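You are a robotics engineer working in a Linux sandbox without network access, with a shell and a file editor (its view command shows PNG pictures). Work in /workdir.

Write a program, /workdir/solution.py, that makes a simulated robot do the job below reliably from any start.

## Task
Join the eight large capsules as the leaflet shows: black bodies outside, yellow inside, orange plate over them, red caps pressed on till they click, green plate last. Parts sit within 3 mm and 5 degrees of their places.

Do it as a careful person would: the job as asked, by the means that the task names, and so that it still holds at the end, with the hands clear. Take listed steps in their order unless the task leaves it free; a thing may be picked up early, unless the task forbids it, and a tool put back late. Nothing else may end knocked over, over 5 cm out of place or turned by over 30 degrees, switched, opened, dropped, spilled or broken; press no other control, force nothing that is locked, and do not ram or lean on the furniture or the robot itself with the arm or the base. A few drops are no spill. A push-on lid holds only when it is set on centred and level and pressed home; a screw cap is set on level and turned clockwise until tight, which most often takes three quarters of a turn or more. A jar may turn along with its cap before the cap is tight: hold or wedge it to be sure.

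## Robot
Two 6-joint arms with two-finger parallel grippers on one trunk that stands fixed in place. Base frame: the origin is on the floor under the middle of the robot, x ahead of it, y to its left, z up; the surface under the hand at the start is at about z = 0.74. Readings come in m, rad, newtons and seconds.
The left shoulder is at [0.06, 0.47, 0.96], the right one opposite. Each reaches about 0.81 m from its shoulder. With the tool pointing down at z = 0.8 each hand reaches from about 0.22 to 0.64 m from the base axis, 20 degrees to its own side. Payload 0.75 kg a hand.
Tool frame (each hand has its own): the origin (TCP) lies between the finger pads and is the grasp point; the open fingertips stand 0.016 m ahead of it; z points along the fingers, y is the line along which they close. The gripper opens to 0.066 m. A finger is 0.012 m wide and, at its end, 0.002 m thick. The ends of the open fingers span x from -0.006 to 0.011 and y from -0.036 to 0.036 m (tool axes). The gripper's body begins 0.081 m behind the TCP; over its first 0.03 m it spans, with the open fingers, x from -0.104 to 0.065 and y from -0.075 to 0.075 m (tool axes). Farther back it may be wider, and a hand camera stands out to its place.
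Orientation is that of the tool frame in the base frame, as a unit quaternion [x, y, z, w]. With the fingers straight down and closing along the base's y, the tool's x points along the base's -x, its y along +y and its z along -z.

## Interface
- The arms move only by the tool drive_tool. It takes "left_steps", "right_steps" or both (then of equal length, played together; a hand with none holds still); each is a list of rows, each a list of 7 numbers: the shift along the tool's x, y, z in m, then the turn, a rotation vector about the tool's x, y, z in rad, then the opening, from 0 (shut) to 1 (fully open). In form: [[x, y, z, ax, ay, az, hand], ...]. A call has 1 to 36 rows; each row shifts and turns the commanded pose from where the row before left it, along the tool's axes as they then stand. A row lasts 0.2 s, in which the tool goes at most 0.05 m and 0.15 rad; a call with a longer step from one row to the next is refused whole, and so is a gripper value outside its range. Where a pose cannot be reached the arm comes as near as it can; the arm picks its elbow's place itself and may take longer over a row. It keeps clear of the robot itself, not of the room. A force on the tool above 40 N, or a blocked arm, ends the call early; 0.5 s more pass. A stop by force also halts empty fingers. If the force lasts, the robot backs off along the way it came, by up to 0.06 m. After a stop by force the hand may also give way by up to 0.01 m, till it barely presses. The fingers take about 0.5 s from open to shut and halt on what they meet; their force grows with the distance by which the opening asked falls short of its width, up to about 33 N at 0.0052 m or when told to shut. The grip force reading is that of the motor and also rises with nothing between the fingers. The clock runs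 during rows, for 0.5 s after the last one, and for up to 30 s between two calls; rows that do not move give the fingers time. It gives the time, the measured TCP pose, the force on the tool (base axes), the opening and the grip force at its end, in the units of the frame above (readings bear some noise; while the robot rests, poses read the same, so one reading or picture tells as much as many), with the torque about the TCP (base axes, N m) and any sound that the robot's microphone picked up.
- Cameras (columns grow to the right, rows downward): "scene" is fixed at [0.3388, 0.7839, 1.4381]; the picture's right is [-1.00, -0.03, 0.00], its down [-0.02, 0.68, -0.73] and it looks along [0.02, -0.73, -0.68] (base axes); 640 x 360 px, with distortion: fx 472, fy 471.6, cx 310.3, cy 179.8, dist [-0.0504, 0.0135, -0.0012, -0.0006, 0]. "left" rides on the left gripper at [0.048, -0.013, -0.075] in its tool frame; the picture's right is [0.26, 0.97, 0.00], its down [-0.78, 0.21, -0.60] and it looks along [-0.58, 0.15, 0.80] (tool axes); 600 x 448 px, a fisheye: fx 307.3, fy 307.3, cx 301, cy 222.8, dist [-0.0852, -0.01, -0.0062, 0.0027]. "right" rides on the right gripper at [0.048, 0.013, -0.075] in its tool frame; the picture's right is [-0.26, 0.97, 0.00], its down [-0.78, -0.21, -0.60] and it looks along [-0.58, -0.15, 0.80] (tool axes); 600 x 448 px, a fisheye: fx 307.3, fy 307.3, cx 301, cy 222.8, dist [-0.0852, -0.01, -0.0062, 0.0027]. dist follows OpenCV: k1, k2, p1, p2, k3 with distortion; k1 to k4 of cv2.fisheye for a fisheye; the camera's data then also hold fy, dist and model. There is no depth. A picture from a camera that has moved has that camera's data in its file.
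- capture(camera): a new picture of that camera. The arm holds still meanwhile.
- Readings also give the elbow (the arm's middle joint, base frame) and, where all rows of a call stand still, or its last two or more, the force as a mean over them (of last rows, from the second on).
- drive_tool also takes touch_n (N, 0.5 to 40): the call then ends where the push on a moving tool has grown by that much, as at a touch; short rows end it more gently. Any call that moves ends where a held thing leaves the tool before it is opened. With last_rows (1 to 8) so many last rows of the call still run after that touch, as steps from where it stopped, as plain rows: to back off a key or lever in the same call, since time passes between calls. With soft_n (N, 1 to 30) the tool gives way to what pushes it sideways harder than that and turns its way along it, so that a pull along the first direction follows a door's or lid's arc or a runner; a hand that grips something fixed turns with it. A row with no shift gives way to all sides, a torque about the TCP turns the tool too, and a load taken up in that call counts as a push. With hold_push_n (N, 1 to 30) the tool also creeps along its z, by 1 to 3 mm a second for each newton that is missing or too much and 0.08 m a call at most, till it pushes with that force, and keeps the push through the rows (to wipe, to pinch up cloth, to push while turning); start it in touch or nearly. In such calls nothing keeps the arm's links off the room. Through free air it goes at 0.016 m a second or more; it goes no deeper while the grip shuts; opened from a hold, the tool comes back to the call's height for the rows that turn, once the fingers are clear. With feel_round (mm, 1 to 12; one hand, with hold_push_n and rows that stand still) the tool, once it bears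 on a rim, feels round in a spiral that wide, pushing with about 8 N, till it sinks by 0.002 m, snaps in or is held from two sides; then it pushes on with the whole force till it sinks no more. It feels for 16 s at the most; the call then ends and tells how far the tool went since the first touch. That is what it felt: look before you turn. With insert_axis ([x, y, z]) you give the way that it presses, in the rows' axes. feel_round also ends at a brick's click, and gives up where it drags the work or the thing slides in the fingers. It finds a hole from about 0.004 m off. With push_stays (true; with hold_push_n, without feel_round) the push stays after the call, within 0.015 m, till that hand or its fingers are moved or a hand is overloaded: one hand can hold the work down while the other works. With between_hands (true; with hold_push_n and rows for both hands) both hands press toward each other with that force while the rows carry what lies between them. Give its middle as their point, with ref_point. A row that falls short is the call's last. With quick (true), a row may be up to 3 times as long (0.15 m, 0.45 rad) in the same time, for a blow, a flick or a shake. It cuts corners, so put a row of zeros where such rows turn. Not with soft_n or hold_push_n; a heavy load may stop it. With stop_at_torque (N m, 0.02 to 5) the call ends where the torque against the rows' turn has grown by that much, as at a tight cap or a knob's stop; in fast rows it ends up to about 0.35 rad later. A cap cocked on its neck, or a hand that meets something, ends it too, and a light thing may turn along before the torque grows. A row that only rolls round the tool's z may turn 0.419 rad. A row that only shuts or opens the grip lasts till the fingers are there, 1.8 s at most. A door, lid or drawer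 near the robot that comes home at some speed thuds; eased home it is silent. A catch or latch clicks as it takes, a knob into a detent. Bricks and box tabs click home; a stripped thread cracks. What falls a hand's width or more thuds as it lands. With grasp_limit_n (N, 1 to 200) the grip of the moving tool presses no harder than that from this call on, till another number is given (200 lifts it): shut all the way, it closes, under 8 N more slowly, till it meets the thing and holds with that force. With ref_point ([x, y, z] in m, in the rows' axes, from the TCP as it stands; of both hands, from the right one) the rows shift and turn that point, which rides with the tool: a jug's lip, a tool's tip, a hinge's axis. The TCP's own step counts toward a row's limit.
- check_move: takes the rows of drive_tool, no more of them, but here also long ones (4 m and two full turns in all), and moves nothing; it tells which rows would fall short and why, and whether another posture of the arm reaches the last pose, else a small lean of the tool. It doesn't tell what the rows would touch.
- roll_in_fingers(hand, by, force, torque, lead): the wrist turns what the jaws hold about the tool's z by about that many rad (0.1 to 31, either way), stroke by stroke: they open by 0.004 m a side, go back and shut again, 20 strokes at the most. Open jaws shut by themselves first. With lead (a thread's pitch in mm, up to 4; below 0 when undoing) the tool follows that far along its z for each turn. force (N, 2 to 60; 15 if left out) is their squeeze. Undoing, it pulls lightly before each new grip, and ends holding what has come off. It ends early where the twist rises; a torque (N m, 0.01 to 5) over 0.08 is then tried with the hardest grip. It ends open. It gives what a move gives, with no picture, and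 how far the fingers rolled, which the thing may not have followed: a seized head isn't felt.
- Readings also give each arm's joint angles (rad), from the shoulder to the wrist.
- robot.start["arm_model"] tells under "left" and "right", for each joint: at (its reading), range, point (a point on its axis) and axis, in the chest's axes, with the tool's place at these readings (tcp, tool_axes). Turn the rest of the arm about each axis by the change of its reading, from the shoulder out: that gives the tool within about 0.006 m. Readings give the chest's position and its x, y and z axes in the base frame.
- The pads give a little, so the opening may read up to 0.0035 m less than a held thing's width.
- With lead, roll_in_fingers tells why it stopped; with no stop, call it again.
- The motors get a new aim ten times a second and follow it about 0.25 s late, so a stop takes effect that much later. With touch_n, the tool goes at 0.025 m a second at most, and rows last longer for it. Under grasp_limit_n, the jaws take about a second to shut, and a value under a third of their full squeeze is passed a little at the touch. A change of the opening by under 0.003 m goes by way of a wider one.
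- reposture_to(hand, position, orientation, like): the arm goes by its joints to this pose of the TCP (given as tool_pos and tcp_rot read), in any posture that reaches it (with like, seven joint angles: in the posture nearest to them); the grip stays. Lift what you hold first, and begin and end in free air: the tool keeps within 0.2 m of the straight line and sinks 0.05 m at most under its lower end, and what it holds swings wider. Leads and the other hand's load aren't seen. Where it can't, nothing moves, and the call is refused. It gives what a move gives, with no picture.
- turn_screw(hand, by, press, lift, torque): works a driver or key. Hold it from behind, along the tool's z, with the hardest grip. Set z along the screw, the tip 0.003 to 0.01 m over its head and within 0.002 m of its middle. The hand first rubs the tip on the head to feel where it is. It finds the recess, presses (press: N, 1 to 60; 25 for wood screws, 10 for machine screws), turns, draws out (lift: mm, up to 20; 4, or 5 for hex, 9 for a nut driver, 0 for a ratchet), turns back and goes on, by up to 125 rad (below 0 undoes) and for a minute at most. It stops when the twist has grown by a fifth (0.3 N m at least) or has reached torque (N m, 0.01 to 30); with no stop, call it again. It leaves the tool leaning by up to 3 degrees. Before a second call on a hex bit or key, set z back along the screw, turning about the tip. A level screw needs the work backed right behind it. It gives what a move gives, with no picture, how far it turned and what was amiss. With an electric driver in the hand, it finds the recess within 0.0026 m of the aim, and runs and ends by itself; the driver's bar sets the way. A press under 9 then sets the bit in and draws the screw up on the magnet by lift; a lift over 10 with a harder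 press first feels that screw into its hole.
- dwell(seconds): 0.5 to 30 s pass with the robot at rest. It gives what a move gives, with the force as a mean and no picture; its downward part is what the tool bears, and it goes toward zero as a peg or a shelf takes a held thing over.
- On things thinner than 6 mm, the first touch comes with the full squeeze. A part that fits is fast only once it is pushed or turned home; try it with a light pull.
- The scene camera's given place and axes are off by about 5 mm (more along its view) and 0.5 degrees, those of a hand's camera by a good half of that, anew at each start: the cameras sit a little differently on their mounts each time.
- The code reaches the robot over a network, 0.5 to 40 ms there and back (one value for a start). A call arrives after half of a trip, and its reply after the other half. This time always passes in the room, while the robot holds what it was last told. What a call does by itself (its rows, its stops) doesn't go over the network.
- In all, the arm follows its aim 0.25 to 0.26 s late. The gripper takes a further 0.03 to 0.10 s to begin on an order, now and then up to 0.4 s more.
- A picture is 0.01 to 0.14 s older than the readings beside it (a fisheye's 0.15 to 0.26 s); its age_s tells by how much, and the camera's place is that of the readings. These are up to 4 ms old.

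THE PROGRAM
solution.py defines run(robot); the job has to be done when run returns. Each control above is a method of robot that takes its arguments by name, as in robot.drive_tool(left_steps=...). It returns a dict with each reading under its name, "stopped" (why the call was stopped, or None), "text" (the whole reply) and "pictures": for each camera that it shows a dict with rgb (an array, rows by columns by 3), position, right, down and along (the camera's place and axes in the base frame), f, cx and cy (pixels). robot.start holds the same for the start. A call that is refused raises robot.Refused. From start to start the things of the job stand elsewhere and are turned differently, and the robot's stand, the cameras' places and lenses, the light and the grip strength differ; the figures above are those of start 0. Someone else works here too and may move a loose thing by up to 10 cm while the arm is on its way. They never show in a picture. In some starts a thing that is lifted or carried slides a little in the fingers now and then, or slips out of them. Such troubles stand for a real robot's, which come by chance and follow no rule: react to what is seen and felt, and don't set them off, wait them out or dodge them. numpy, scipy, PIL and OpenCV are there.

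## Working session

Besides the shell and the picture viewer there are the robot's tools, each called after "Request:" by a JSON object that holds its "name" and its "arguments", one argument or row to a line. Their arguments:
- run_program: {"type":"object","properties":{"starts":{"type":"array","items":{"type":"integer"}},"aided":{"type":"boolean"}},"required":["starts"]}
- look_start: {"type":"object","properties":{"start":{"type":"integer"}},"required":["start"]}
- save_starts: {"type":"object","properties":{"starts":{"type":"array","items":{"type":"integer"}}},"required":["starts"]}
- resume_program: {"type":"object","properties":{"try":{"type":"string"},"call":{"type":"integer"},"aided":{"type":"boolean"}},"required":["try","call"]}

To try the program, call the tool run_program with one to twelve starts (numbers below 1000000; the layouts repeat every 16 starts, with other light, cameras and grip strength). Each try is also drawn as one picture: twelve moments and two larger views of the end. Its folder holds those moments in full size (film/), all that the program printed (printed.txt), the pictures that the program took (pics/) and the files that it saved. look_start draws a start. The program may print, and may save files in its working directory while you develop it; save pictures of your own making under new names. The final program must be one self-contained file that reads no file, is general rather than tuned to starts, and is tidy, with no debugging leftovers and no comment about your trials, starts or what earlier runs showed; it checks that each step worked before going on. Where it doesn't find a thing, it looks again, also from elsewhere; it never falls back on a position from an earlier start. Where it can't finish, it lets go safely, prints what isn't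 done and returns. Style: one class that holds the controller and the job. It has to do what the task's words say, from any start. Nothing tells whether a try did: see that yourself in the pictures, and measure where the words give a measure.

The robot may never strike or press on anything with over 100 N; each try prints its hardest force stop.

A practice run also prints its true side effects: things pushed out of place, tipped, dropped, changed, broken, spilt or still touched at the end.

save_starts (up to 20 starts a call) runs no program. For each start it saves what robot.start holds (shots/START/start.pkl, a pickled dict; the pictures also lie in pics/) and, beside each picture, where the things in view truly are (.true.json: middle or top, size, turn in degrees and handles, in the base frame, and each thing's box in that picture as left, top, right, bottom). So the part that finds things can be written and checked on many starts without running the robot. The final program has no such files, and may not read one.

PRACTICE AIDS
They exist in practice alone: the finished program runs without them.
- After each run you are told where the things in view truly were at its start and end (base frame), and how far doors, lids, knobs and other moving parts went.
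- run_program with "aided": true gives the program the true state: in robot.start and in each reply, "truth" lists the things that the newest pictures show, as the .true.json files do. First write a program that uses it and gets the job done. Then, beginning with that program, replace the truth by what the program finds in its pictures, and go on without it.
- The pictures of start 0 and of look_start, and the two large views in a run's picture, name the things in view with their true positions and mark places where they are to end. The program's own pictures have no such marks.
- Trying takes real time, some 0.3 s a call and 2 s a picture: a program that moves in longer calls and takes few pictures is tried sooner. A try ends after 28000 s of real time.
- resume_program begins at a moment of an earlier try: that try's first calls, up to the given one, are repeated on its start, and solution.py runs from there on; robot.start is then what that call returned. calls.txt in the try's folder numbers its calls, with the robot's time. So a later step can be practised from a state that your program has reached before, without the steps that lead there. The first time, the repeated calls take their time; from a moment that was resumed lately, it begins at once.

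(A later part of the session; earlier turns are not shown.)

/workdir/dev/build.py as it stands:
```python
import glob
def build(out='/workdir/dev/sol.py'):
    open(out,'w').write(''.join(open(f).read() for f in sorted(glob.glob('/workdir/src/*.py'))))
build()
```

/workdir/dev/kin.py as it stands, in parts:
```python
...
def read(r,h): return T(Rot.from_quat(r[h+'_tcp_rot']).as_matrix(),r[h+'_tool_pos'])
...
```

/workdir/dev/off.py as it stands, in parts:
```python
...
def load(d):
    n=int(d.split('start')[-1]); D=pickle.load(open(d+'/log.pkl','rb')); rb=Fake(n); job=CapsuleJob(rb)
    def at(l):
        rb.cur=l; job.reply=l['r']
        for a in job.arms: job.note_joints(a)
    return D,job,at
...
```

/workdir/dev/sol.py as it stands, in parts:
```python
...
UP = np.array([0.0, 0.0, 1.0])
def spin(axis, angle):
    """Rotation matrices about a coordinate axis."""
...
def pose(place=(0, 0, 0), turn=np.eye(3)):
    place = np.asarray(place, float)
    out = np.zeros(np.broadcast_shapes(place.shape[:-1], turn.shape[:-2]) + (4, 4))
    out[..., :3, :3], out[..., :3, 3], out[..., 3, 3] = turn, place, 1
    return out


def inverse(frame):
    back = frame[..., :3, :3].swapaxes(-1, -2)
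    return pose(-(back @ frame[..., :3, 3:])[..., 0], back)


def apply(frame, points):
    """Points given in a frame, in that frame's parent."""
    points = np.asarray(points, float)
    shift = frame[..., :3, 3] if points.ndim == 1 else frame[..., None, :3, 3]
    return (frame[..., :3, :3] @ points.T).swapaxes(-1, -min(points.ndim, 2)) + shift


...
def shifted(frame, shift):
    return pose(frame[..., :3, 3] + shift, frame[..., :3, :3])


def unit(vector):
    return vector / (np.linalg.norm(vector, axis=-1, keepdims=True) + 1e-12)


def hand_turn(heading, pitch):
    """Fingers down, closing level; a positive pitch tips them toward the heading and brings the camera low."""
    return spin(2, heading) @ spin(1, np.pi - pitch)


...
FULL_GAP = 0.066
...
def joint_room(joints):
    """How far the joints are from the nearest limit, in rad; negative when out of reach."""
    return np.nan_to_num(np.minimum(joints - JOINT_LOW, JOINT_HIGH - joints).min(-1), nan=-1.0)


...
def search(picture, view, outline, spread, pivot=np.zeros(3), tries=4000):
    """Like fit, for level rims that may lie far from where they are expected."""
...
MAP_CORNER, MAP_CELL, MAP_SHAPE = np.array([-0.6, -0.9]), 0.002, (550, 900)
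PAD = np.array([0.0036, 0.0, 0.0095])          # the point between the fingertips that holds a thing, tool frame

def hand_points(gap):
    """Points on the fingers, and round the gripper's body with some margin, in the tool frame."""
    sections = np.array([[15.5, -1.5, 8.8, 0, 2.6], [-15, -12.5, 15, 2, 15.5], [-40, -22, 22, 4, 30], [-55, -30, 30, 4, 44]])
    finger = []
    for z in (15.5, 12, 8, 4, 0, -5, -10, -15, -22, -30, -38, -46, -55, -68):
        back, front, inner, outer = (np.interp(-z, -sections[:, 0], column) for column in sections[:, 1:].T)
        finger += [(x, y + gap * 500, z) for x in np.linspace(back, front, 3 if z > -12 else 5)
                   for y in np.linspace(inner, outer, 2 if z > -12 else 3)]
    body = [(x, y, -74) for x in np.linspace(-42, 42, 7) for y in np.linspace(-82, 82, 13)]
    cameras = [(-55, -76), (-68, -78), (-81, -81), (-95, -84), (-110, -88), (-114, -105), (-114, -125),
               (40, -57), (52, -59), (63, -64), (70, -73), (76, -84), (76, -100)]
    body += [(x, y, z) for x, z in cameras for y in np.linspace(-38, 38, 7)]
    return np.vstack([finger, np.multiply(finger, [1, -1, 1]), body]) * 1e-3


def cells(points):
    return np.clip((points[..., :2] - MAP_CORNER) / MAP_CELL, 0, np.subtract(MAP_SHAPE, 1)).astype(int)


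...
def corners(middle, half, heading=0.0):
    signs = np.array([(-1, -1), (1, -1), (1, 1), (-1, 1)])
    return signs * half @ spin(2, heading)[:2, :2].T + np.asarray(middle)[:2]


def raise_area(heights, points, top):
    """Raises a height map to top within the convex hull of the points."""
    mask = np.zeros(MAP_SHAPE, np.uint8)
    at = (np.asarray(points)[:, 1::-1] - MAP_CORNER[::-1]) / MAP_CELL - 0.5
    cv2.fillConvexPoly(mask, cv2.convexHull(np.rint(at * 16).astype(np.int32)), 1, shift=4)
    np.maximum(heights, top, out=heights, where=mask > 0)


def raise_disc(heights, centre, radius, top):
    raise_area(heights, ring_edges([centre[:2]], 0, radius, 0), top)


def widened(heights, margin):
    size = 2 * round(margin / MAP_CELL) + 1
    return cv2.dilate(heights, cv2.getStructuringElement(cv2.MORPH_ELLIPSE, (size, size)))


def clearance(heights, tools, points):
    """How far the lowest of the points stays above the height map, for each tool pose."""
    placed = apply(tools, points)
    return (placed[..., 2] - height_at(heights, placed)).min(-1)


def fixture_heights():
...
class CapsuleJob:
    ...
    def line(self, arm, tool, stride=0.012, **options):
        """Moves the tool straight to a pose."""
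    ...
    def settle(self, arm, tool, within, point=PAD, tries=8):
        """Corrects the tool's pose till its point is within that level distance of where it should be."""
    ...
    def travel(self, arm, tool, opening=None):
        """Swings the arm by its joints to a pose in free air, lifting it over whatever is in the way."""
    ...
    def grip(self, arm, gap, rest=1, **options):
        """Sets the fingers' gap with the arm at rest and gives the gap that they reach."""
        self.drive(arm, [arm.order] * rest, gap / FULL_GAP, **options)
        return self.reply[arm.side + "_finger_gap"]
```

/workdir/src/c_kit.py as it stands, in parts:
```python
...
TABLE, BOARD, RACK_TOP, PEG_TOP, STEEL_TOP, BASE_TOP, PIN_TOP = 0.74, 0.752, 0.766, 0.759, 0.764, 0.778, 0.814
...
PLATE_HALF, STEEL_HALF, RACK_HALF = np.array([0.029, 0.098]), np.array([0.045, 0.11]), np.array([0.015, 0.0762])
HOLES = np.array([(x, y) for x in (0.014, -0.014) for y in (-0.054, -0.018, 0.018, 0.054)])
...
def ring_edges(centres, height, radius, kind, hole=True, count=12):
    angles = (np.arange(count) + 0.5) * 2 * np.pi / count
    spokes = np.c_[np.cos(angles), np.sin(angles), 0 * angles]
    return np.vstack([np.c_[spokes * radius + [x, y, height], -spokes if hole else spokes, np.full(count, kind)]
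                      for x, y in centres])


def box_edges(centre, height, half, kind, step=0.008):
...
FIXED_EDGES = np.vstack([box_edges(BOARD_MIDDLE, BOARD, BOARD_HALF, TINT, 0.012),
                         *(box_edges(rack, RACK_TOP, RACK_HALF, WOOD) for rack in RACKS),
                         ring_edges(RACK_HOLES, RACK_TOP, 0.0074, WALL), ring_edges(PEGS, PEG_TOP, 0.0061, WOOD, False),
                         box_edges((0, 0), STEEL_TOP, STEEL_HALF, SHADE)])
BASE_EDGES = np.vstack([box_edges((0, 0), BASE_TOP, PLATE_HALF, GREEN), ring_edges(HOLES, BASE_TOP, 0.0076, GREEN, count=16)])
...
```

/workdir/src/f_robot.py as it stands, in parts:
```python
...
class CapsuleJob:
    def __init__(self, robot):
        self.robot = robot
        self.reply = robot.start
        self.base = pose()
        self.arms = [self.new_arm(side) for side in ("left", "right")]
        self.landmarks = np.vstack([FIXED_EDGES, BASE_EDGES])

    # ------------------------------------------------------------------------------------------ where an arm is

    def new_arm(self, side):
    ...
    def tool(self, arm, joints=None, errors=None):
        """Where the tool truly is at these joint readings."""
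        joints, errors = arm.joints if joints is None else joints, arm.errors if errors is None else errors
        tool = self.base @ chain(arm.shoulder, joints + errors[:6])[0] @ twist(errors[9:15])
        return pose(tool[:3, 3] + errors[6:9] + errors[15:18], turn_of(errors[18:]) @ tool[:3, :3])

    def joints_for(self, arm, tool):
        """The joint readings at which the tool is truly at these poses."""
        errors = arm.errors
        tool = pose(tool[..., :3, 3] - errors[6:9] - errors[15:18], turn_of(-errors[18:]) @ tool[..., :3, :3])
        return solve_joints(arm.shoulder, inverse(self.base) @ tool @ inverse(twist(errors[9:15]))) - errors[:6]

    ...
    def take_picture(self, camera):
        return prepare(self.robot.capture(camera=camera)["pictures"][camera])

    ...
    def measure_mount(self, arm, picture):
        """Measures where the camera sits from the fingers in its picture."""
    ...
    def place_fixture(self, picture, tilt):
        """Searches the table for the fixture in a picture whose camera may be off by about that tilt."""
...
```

View /workdir/v/a.png

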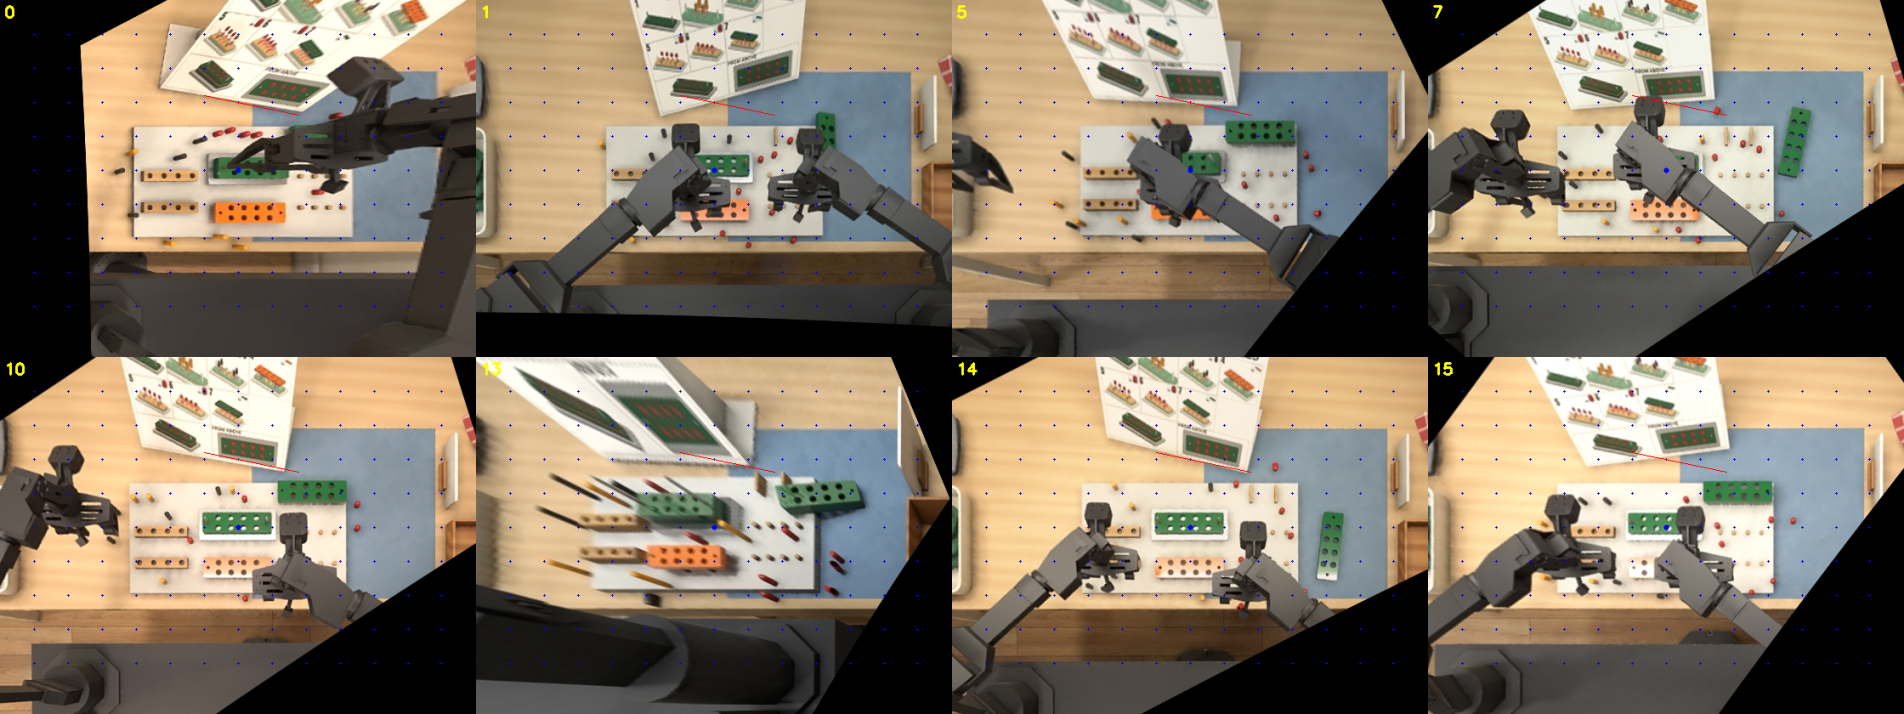

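```bash
cd /workdir/src
cat >> c_kit.py <<'EOF'
# Profiles are (height over the middle, radius); hold is the height at which the fingers take an upright part.
BODY = SimpleNamespace(radius=0.007, half=0.017, hold=0.009, lying=np.pi / 2, lying_height=0.007,
                       profile=np.array([(-17, 2.5), (-16, 4.5), (-14.5, 6), (-12, 7), (17, 7)]) * 1e-3)
CAP = SimpleNamespace(radius=0.0085, half=0.0102, hold=0.001, lying=2.04, lying_height=0.009,
                      profile=np.array([(-10.2, 8.5), (4, 8.5), (7, 7.3), (9, 5), (10.2, 2)]) * 1e-3)
SHAPES = {"yellow": BODY, "black": BODY, "red": CAP}


EOF
cat > h_plan.py <<'EOF'
    # ------------------------------------------------------------------------------------------ planning

    def surroundings(self):
        """The fixture, and room left for the leaflet behind it, the things beside it and the robot's stand."""
        heights = fixture_heights()
        x, y = np.moveaxis(np.indices(MAP_SHAPE), 0, -1).__mul__(MAP_CELL).__add__(MAP_CORNER).transpose(2, 0, 1)
        heights = np.where((x > 0.197) & (np.abs(y) < 0.27), np.minimum(TABLE + 1.8 * (x - 0.158), 0.97), heights)
        heights = np.where(np.abs(y) > 0.59, 0.85, heights).astype(np.float32)
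        raise_area(heights, apply(self.base, np.c_[corners((0, 0), np.array([0.195, 0.7])), np.zeros(4)]), 0.84)
        for arm in self.arms:
            raise_disc(heights, apply(self.base, arm.shoulder), 0.09, 1.02)
        return heights

    def heights(self, without=None):
        """The height map of all that stands about, but for what a hand holds or is about to take."""
        heights = self.ground.copy()
        for thing in self.things:
            if thing is not without and all(thing is not arm.held for arm in self.arms):
                points = apply(thing.pose, thing.hull)
                raise_area(heights, points, points[:, 2].max())
        return heights

    def carried_points(self, arm):
        points = hand_points(arm.opening * FULL_GAP)
        return np.vstack([points, apply(arm.in_hand, arm.held.hull)]) if arm.held else points

    def pose_costs(self, arm, tools, heights, gap):
        """How awkward each tool pose is for an arm that comes down to it; infinite where it cannot be."""
        joints = self.joints_for(arm, tools)
        costs = np.full(tools.shape[:-2], np.inf)
        able = (joint_room(joints) > 0.02) & (joint_room(self.joints_for(arm, shifted(tools, HOVER * UP))) > 0)
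        tools, joints, points = tools[able], joints[able], hand_points(gap)
        cost = (2 * np.maximum(0.95 - joints[:, 2], 0) + 2 * np.maximum(0.6 - joints[:, 4], 0)
                + 0.15 * joints[:, 3] ** 2 + 2 * np.maximum(0.15 - joint_room(joints), 0))
        placed = apply(tools, points)
        at = cells(placed)
        for margin, price in ((0.0, np.inf), (0.002, 2.5), (0.004, 0.7), (0.008, 0.25)):
            cost[(placed[..., 2] - widened(heights, margin)[at[..., 0], at[..., 1]]).min(1) < 0.0005] += price
        costs[able] = cost
        return costs

    def pad_costs(self, arm, point, heights, gap):
        """Costs by heading and pitch of the poses that have the pads at a point."""
        return self.pose_costs(arm, pose(point - HAND_TURNS @ PAD, HAND_TURNS), heights, gap)

    def vantage(self, arm, target, distance):
        """The tool pose, near the present one, from which the arm's camera looks down on a place best."""
        turns = HAND_TURNS[:, (PITCHES > -0.8) & (PITCHES < 0.3)].reshape(-1, 3, 3)
        sight = unit(np.array([-0.33, 0, 0.94]))
        tools = pose(target - turns @ (arm.mount[:3, 3] + distance * sight), turns)
        joints = self.joints_for(arm, tools)
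        costs = 3 * (1 + (turns @ sight)[:, 2]) + 0.08 * np.abs(joints - arm.joints).sum(1) + 0.2 * joints[:, 3] ** 2
        costs[~(joint_room(joints) > 0.05)] = np.inf
        heights, points = widened(self.heights(), 0.016), self.carried_points(arm)
        for index in np.argsort(costs)[:200]:
            if np.isfinite(costs[index]) and clearance(heights, tools[index], points) > 0.015:
                return tools[index]
        return None

    def park(self, arm):
        self.travel(arm, self.tool(arm, np.array([0.8 * np.sign(arm.shoulder[1]), -0.48, 2.24, 0, 1.4, 0])))

EOF
python3 - <<'EOF'
s=open('h_plan.py').read()
s=s.replace("x, y = np.moveaxis(np.indices(MAP_SHAPE), 0, -1).__mul__(MAP_CELL).__add__(MAP_CORNER).transpose(2, 0, 1)","x, y = np.indices(MAP_SHAPE) * MAP_CELL + MAP_CORNER[:, None, None]")
open('h_plan.py','w').write(s)
s=open('d_room.py').read()
s=s.replace("\n\n\ndef hand_points","""
HOVER = 0.04
HEADINGS, PITCHES = np.arange(72) * np.pi / 36, np.arange(-26, 27) * np.pi / 72
HAND_TURNS = hand_turn(HEADINGS[:, None], PITCHES[None])


def hand_points""",1)
open('d_room.py','w').write(s)
s=open('f_robot.py').read()
s=s.replace("        self.landmarks = np.vstack([FIXED_EDGES, BASE_EDGES])\n","        self.landmarks = np.vstack([FIXED_EDGES, BASE_EDGES])\n        self.things = []\n        self.ground = np.full(MAP_SHAPE, PIN_TOP, np.float32)\n")
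open('f_robot.py','w').write(s)
EOF
cat > ../dev/exp.py <<'EOF'
import sys; sys.path.insert(0,'/workdir/dev')
from sol import *
import sol, pickle, json, os, re, time, copy
np.set_printoptions(suppress=True,linewidth=200,precision=1)
OS={0:(.47,.01),3:(.47,.01),6:(.47,.01),1:(.52,.11),2:(.52,-.04),4:(.52,-.04),9:(.52,-.04),5:(.57,.11),7:(.47,-.09),11:(.47,-.09),8:(.52,.06),10:(.52,.06),12:(.52,.06),13:(.52,-.09),14:(.57,.01),15:(.52,.01)}
KIND={'large charcoal capsule body':'black','large turmeric capsule body':'yellow','large red cap':'red','large middle plate':'orange','large capping plate':'green'}
class Spy:
    def __init__(s,robot): s.robot=robot; s.start=robot.start; s.n=0; s.truth=None; s.raw=None
    def __getattr__(s,name):
        def f(**k):
            r=getattr(s.robot,name)(**k); s.n+=1
            if name=='capture': s.raw=r['pictures'][k['camera']]; s.truth=r.get('truth')
            extra=[l for l in r['text'].split('\n') if not re.match(r'(time|left|right|chest|truth)',l)] if name!='capture' else []
            if extra: print('   #%d'%s.n,extra)
            return r
        return f
def hull(shape): return np.vstack([ring_edges([(0,0)],z,r,0)[:,:3] for z,r in shape.profile])
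class Exp(CapsuleJob):
    def __init__(s,robot):
        super().__init__(Spy(robot)); s.n=int(re.search(r'start(\d+)',os.getcwd()).group(1))%16; s.O=np.r_[OS[s.n],0]; s.log=[]
    def look(s,arm,least=12,tag=''):
        p=super().look(arm,least)
        s.log.append(dict(tag=tag,raw=s.robot.raw,camera=p.camera,tool=s.tool(arm),side=arm.side,truth=s.robot.truth,gap=s.reply[arm.side+'_finger_gap'],O=s.O,call=s.robot.n,in_hand=getattr(arm,'in_hand',None) if arm.held else None,kind=arm.held and arm.held.kind))
        return p
    def true_near(s,p,kinds):
        c=[t for t in s.robot.truth if KIND.get(t['name']) in kinds]
        if not c: return None
        t=min(c,key=lambda t:np.linalg.norm(t['centre']-s.O-p)); return (t['centre']-s.O-p)*1e3,t['tilt'],t['yaw']
    def load_truth(s):
        ts={tuple(t['centre']):t for c in ('scene','left','right') for t in json.load(open(f'/workdir/shots/{s.n}/pics/000_{c}.true.json'))['things']}
        ts.update({tuple(t['centre']):t for t in s.robot.truth or []})
        for t in ts.values():
            k=KIND[t['name']]; c=t['centre']-s.O
            if any(np.linalg.norm(c-o.pose[:3,3])<0.004 for o in s.things): continue
            if k in SHAPES: s.things.append(SimpleNamespace(kind=k,pose=pose(c),hull=hull(SHAPES[k]),shape=SHAPES[k],done=False,tilt=t['tilt']))
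            else:
                h=t['size'][2]/2; e=box_edges((0,0),0,PLATE_HALF,0)[:,:3]
                s.things.append(SimpleNamespace(kind=k,pose=pose(c,spin(2,np.radians(t['yaw']+90))),hull=np.vstack([e+h*UP,e-h*UP]),done=False,half=h))
        print(len(s.things),'things')
    def begin(s):
        for arm in s.arms[::-1]: s.park(arm)
        assert s.place_fixture(s.take_picture('scene'),0.008); s.ground=s.surroundings(); s.load_truth()
    def calibrate(s,arm):
        sg=np.sign(arm.shoulder[1])
        for (x,y),g in (((-0.06,0.08),0.066),((-0.06,0.22),0.033),((0.02,0.15),0.066)):
            s.travel(arm,s.vantage(arm,np.array([x,sg*y,BOARD]),0.28),g/FULL_GAP)
            s.measure_mount(arm,s.take_picture(arm.side)); p=s.look(arm,tag='survey'); print('cal',int(p.found.score),p.found.step*1e3)
    def save(s,name='log'): pickle.dump(s.log,open(name+'.pkl','wb'))
    def checkpoint(s,name):
        pickle.dump({k:v for k,v in s.__dict__.items() if k not in ('robot','log','reply')},open(name+'.state','wb')); print('CHECKPOINT',name,'call',s.robot.n)
    def restore(s,path): s.__dict__.update(pickle.load(open(path,'rb')))
    def err(s,arm,tool): return (apply(s.tool(arm),PAD)-apply(tool,PAD))*1e3
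    def plan(s,part,target,gap):
        H=s.heights(part); best=None; hold=part.shape.hold*UP
        for arm in s.arms:
            a=s.pad_costs(arm,part.pose[:3,3]+hold,H,gap); b=s.pad_costs(arm,target+hold,H,2*part.shape.radius+0.006)
            c=a.min(0)+b.min(0)+3*np.minimum((PITCHES+0.5)**2,0.35); j=c.argmin()
            if best is None or c[j]<best[0]: best=c[j],arm,HAND_TURNS[a[:,j].argmin(),j],HAND_TURNS[b[:,j].argmin(),j],PITCHES[j]
        return best
    def use(s,arm):
        if getattr(s,'active',None) not in (None,arm.side): s.park([a for a in s.arms if a is not arm][0])
        s.active=arm.side
        if not getattr(arm,'ready',False): s.calibrate(arm); arm.ready=True
    def pick(s,arm,part,R,gap):
        G=pose(part.pose[:3,3]+part.shape.hold*UP-R@PAD,R); n=s.robot.n
        s.travel(arm,shifted(G,HOVER*UP),gap/FULL_GAP); p=s.look(arm,tag='hover'); e0=s.err(arm,shifted(G,HOVER*UP))
        s.line(arm,G); e1=s.err(arm,G); s.settle(arm,G,0.0008); s.grip(arm,gap); s.look(arm,tag='around')
        d=2*part.shape.radius
        for g in (d+0.004,): s.grip(arm,g)
        w=s.grip(arm,0,3); s.look(arm,tag='gripped'); arm.in_hand=inverse(s.tool(arm))@part.pose; arm.held=part
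        print(' pick',part.kind,'sc',int(p.found.score),'hover',e0,'down',e1,'final',s.err(arm,G),'gap',w,'F',s.reply[arm.side+'_gripper_force'],s.true_near(part.pose[:3,3],[part.kind]),s.robot.n-n)
        s.line(arm,shifted(G,HOVER*UP)); s.look(arm,tag='lifted')
        return G
EOF
cat > ../solution.py <<'EOF'
import sys; sys.path.insert(0,'/workdir/dev')
from exp import *
def run(robot):
    s=Exp(robot); t0=time.time()
    try:
        s.begin()
        for kind,idx in (('yellow',(1,2,5,6)),('black',(0,3,4,7))):
            for k,part in zip(idx,[t for t in s.things if t.kind==kind]):
                target=np.r_[HOLES[k],STEEL_TOP+BODY.half]; c,arm,Ra,Rb,pitch=s.plan(part,target,0.036); print(kind,k,'cost %.2f pitch %.2f'%(c,pitch),arm.side)
                s.use(arm); s.pick(arm,part,Ra,0.036); n=s.robot.n
                P=pose(target+BODY.hold*UP-Rb@PAD,Rb); s.travel(arm,shifted(P,0.045*UP)); p=s.look(arm,tag='over')
                A=shifted(P,0.019*UP); s.line(arm,A); s.settle(arm,A,0.0008); s.grip(arm,0); s.look(arm,tag='above'); e=s.err(arm,A); t=s.true_near(target+0.019*UP,[kind])
                s.line(arm,shifted(P,0.003*UP),stride=0.005); e2=s.err(arm,P); F=s.reply[arm.side+'_wrist_force']
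                s.grip(arm,0.02,3); arm.held=None; part.pose=pose(target); s.look(arm,tag='released')
                s.line(arm,shifted(P,0.035*UP)); s.look(arm,tag='after'); print(' place sc',int(p.found.score),e,t,'down',e2,F,'end',s.true_near(target,[kind]),s.robot.n-n)
        s.checkpoint('bodies')
    finally: s.save(); print(time.time()-t0)
EOF
cd ../dev; python3 build.py
```

```text
(no output)
```

Request:
{"name": "run_program", "arguments": {
  "starts": [0],
  "aided": true
}}

```text
start 0: the program ran to its end; ended at 269 s after 234 calls; force stops 0; side effects: none; picture: runs/014_start0/film.png
truly, at the start (base frame, m): large charcoal capsule body middle [0.464, 0.371, 0.757], turned 73.0 degrees; large turmeric capsule body middle [0.247, 0.027, 0.757], turned -11.0 degrees; large turmeric capsule body middle [0.278, 0.096, 0.769], turned -41.0 degrees; large charcoal capsule body middle [0.501, 0.209, 0.769], turned -117.0 degrees; large charcoal capsule body middle [0.338, 0.333, 0.757], turned 119.0 degrees; large turmeric capsule body middle [0.258, 0.229, 0.757], turned 29.0 degrees; large turmeric capsule body middle [0.518, 0.335, 0.757], turned 127.0 degrees; large charcoal capsule body middle [0.548, 0.153, 0.769], turned -35.0 degrees; large middle plate middle [0.345, 0.01, 0.767], turned -90.0 degrees; large capping plate middle [0.56, -0.203, 0.77], turned -90.0 degrees; large red cap middle [0.626, -0.261, 0.75], turned 163.0 degrees; large red cap middle [0.421, -0.246, 0.762], turned 117.0 degrees; large red cap middle [0.404, -0.192, 0.762], turned 146.0 degrees; large red cap middle [0.58, 0.057, 0.762], turned 12.0 degrees; large red cap middle [0.568, 0.016, 0.762], turned -108.0 degrees; large red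 cap middle [0.571, 0.092, 0.762], turned -118.0 degrees
truly, at the end (base frame, m): large charcoal capsule body middle [0.484, -0.043, 0.781], turned -156.0 degrees; large turmeric capsule body middle [0.484, -0.008, 0.781], turned 148.0 degrees; large turmeric capsule body middle [0.484, 0.028, 0.781], turned 179.0 degrees; large charcoal capsule body middle [0.485, 0.063, 0.781], turned 87.0 degrees; large charcoal capsule body middle [0.457, -0.044, 0.781], turned -36.0 degrees; large turmeric capsule body middle [0.456, -0.008, 0.781], turned -127.0 degrees; large turmeric capsule body middle [0.456, 0.029, 0.781], turned -33.0 degrees; large charcoal capsule body middle [0.456, 0.065, 0.781], turned -37.0 degrees; large middle plate middle [0.345, 0.01, 0.767], turned -90.0 degrees; large capping plate middle [0.56, -0.203, 0.77], turned -90.0 degrees; large red cap middle [0.626, -0.261, 0.75], turned 163.0 degrees; large red cap middle [0.421, -0.246, 0.762], turned 117.0 degrees; large red cap middle [0.404, -0.192, 0.762], turned 146.0 degrees; large red cap middle [0.506, -0.346, 0.75], turned 20.0 degrees; large red cap middle [0.58, 0.057, 0.762], turned 12.0 degrees; large red cap middle [0.568, 0.016, 0.762], turned -108.0 degrees
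final [ 0.6  1.7 -1.9] gap 0.013 F 33.2 (array([0., 3., 0.]), 0, -11.0) 10
 place sc 133 [-0.1 -0.5  0.6] (array([ 0., -1.,  3.]), 0, 149.0) down [-0.3 -0.   2.9] [-0.9, 0.5, 2.3] end (array([ 0., -0.,  0.]), 0, 148.0) 15
yellow 2 cost 0.02 pitch -0.44 left
 pick yellow sc 177 hover [-0.4  0.2  1.5] down [ 0.4 -2.  -0.4] final [0.6 3.  0.6] gap 0.013 F 33.4 (array([1., 1., 0.]), 0, -41.0) 9
 place sc 160 [ 0.6  0.8 -0.1] (array([-2.,  2.,  0.]), 1, 179.0) down [ 1.6 -1.1  5.4] [-1.4, 2.1, 3.8] end (array([0., 0., 0.]), 0, 179.0) 10
yellow 5 cost 0.01 pitch -0.48 left
 pick yellow sc 31 hover [-0.5  0.3  1.5] down [ 3.2 -3.5  0.8] final [ 1.3 -0.   0.1] gap 0.0129 F 33.0 (array([1., 1., 0.]), 0, 28.0) 10
 place sc 169 [ 0.1 -0.7  0.5] (array([ 1., -1.,  1.]), 0, -126.0) down [-1.3  0.2  0.3] [1.3, -1.5, 2.0] end (array([ 0., -0.,  0.]), 0, -127.0) 18
yellow 6 cost 0.02 pitch -0.44 left
 pick yellow sc 53 hover [ 3.1 -5.4  2.7] down [ 2.7 -2.   1.7] final [-2.3 -0.4 -1.2] gap 0.013 F 33.2 (array([-2.,  0.,  0.]), 0, 127.0) 10
 place sc 186 [-0.2 -0.6 -0.6] (array([ 0., -1.,  0.]), 0, -33.0) down [0.1 0.7 2. ] [-1.1, -0.4, 2.1] end (array([0., 1., 0.]), 0, -33.0) 13
black 0 cost 0.02 pitch -0.52 left
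 pick black sc 60 hover [ 3.4 -5.9  5.5] down [ 0.4 -2.4 -0.2] final [-1.6  0.8  1.1] gap 0.0129 F 32.6 (array([0., 0., 0.]), 0, 73.0) 12
 place sc 116 [-0.2  0.4  0.1] (array([-1.,  2., -2.]), 1, -156.0) down [ 0.2 -1.3  3.2] [-0.3, 0.1, 1.9] end (array([0., 1., 0.]), 0, -156.0) 17
black 3 cost 0.07 pitch -0.44 left
 pick black sc 99 hover [-2.2 -1.2  1.7] down [-0.6 -2.   1.1] final [ 0.2 -0.8  1.5] gap 0.0128 F 33.4 (array([0., 0., 1.]), 1, -117.0) 14
 place sc 135 [0.2 0.1 0.7] (array([ 0., -1.,  0.]), 0, 88.0) down [ 0.6 -0.1  3.2] [0.3, -0.6, 2.9] end (array([ 1., -1.,  0.]), 0, 87.0) 12
black 4 cost 0.07 pitch -0.57 left
 pick black sc 73 hover [-0.1 -0.3  2.3] down [ 3.7 -3.9  2.8] final [ 1.2 -0.3  1.7] gap 0.0127 F 33.2 (array([1., 0., 0.]), 1, 119.0) 12
 place sc 142 [ 0. -0. -1.] (array([ 1.,  0., -3.]), 0, -36.0) down [-0.2  0.1  5.3] [1.1, -2.2, 2.4] end (array([1., 0., 0.]), 0, -36.0) 16
black 7 cost 0.06 pitch -0.44 left
 pick black sc 91 hover [ 1.2 -3.2  4. ] down [-0.3 -0.2  2.7] final [-1.9  2.7 -1.4] gap 0.0129 F 32.6 (array([-1.,  3.,  0.]), 1, -35.0) 16
 place sc 200 [-0.5 -0.5 -1.6] (array([ 1., -1.,  0.]), 0, -30.0) down [-0.2 -1.5  7. ] [-8.2, 9.6, 9.2] end (array([0., 1., 0.]), 0, -37.0) 12
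CHECKPOINT bodies call 234
199.19309973716736
```

```bash
cd /workdir; ls; ls src dev runs; wc -l src/*.py dev/*.py
```

```text
dev
pics
runs
shots
solution.py
src
start0
v
dev:
__pycache__
build.py
calib1.pkl
calib1.py
calib2.py
calib3.py
calib4.py
calib5.py
cam.py
drv.py
edge.py
exp.py
fr1.py
fr2.py
fr3.py
fr4.py
kin.py
mont.py
off.py
sol.py
t1.py

runs:
002_start0
003_start0
004_start0
005_start1
005_start11
005_start12
005_start13
005_start14
005_start3
005_start5
005_start6
005_start7
006_start0
007_start0
008_start0
009_start0
010_start0
011_start0
012_start0
013_start0
014_start0

src:
a_geometry.py
b_vision.py
c_kit.py
d_room.py
f_robot.py
g_motion.py
h_plan.py
   130 src/a_geometry.py
   211 src/b_vision.py
    53 src/c_kit.py
    73 src/d_room.py
   112 src/f_robot.py
    78 src/g_motion.py
    62 src/h_plan.py
     4 dev/build.py
    27 dev/calib1.py
    23 dev/calib2.py
    45 dev/calib3.py
    33 dev/calib4.py
    10 dev/calib5.py
    25 dev/cam.py
    38 dev/drv.py
   120 dev/edge.py
    73 dev/exp.py
    12 dev/fr1.py
    35 dev/fr2.py
    15 dev/fr3.py
    20 dev/fr4.py
    47 dev/kin.py
    14 dev/mont.py
    30 dev/off.py
   719 dev/sol.py
    11 dev/t1.py
  2020 total
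```

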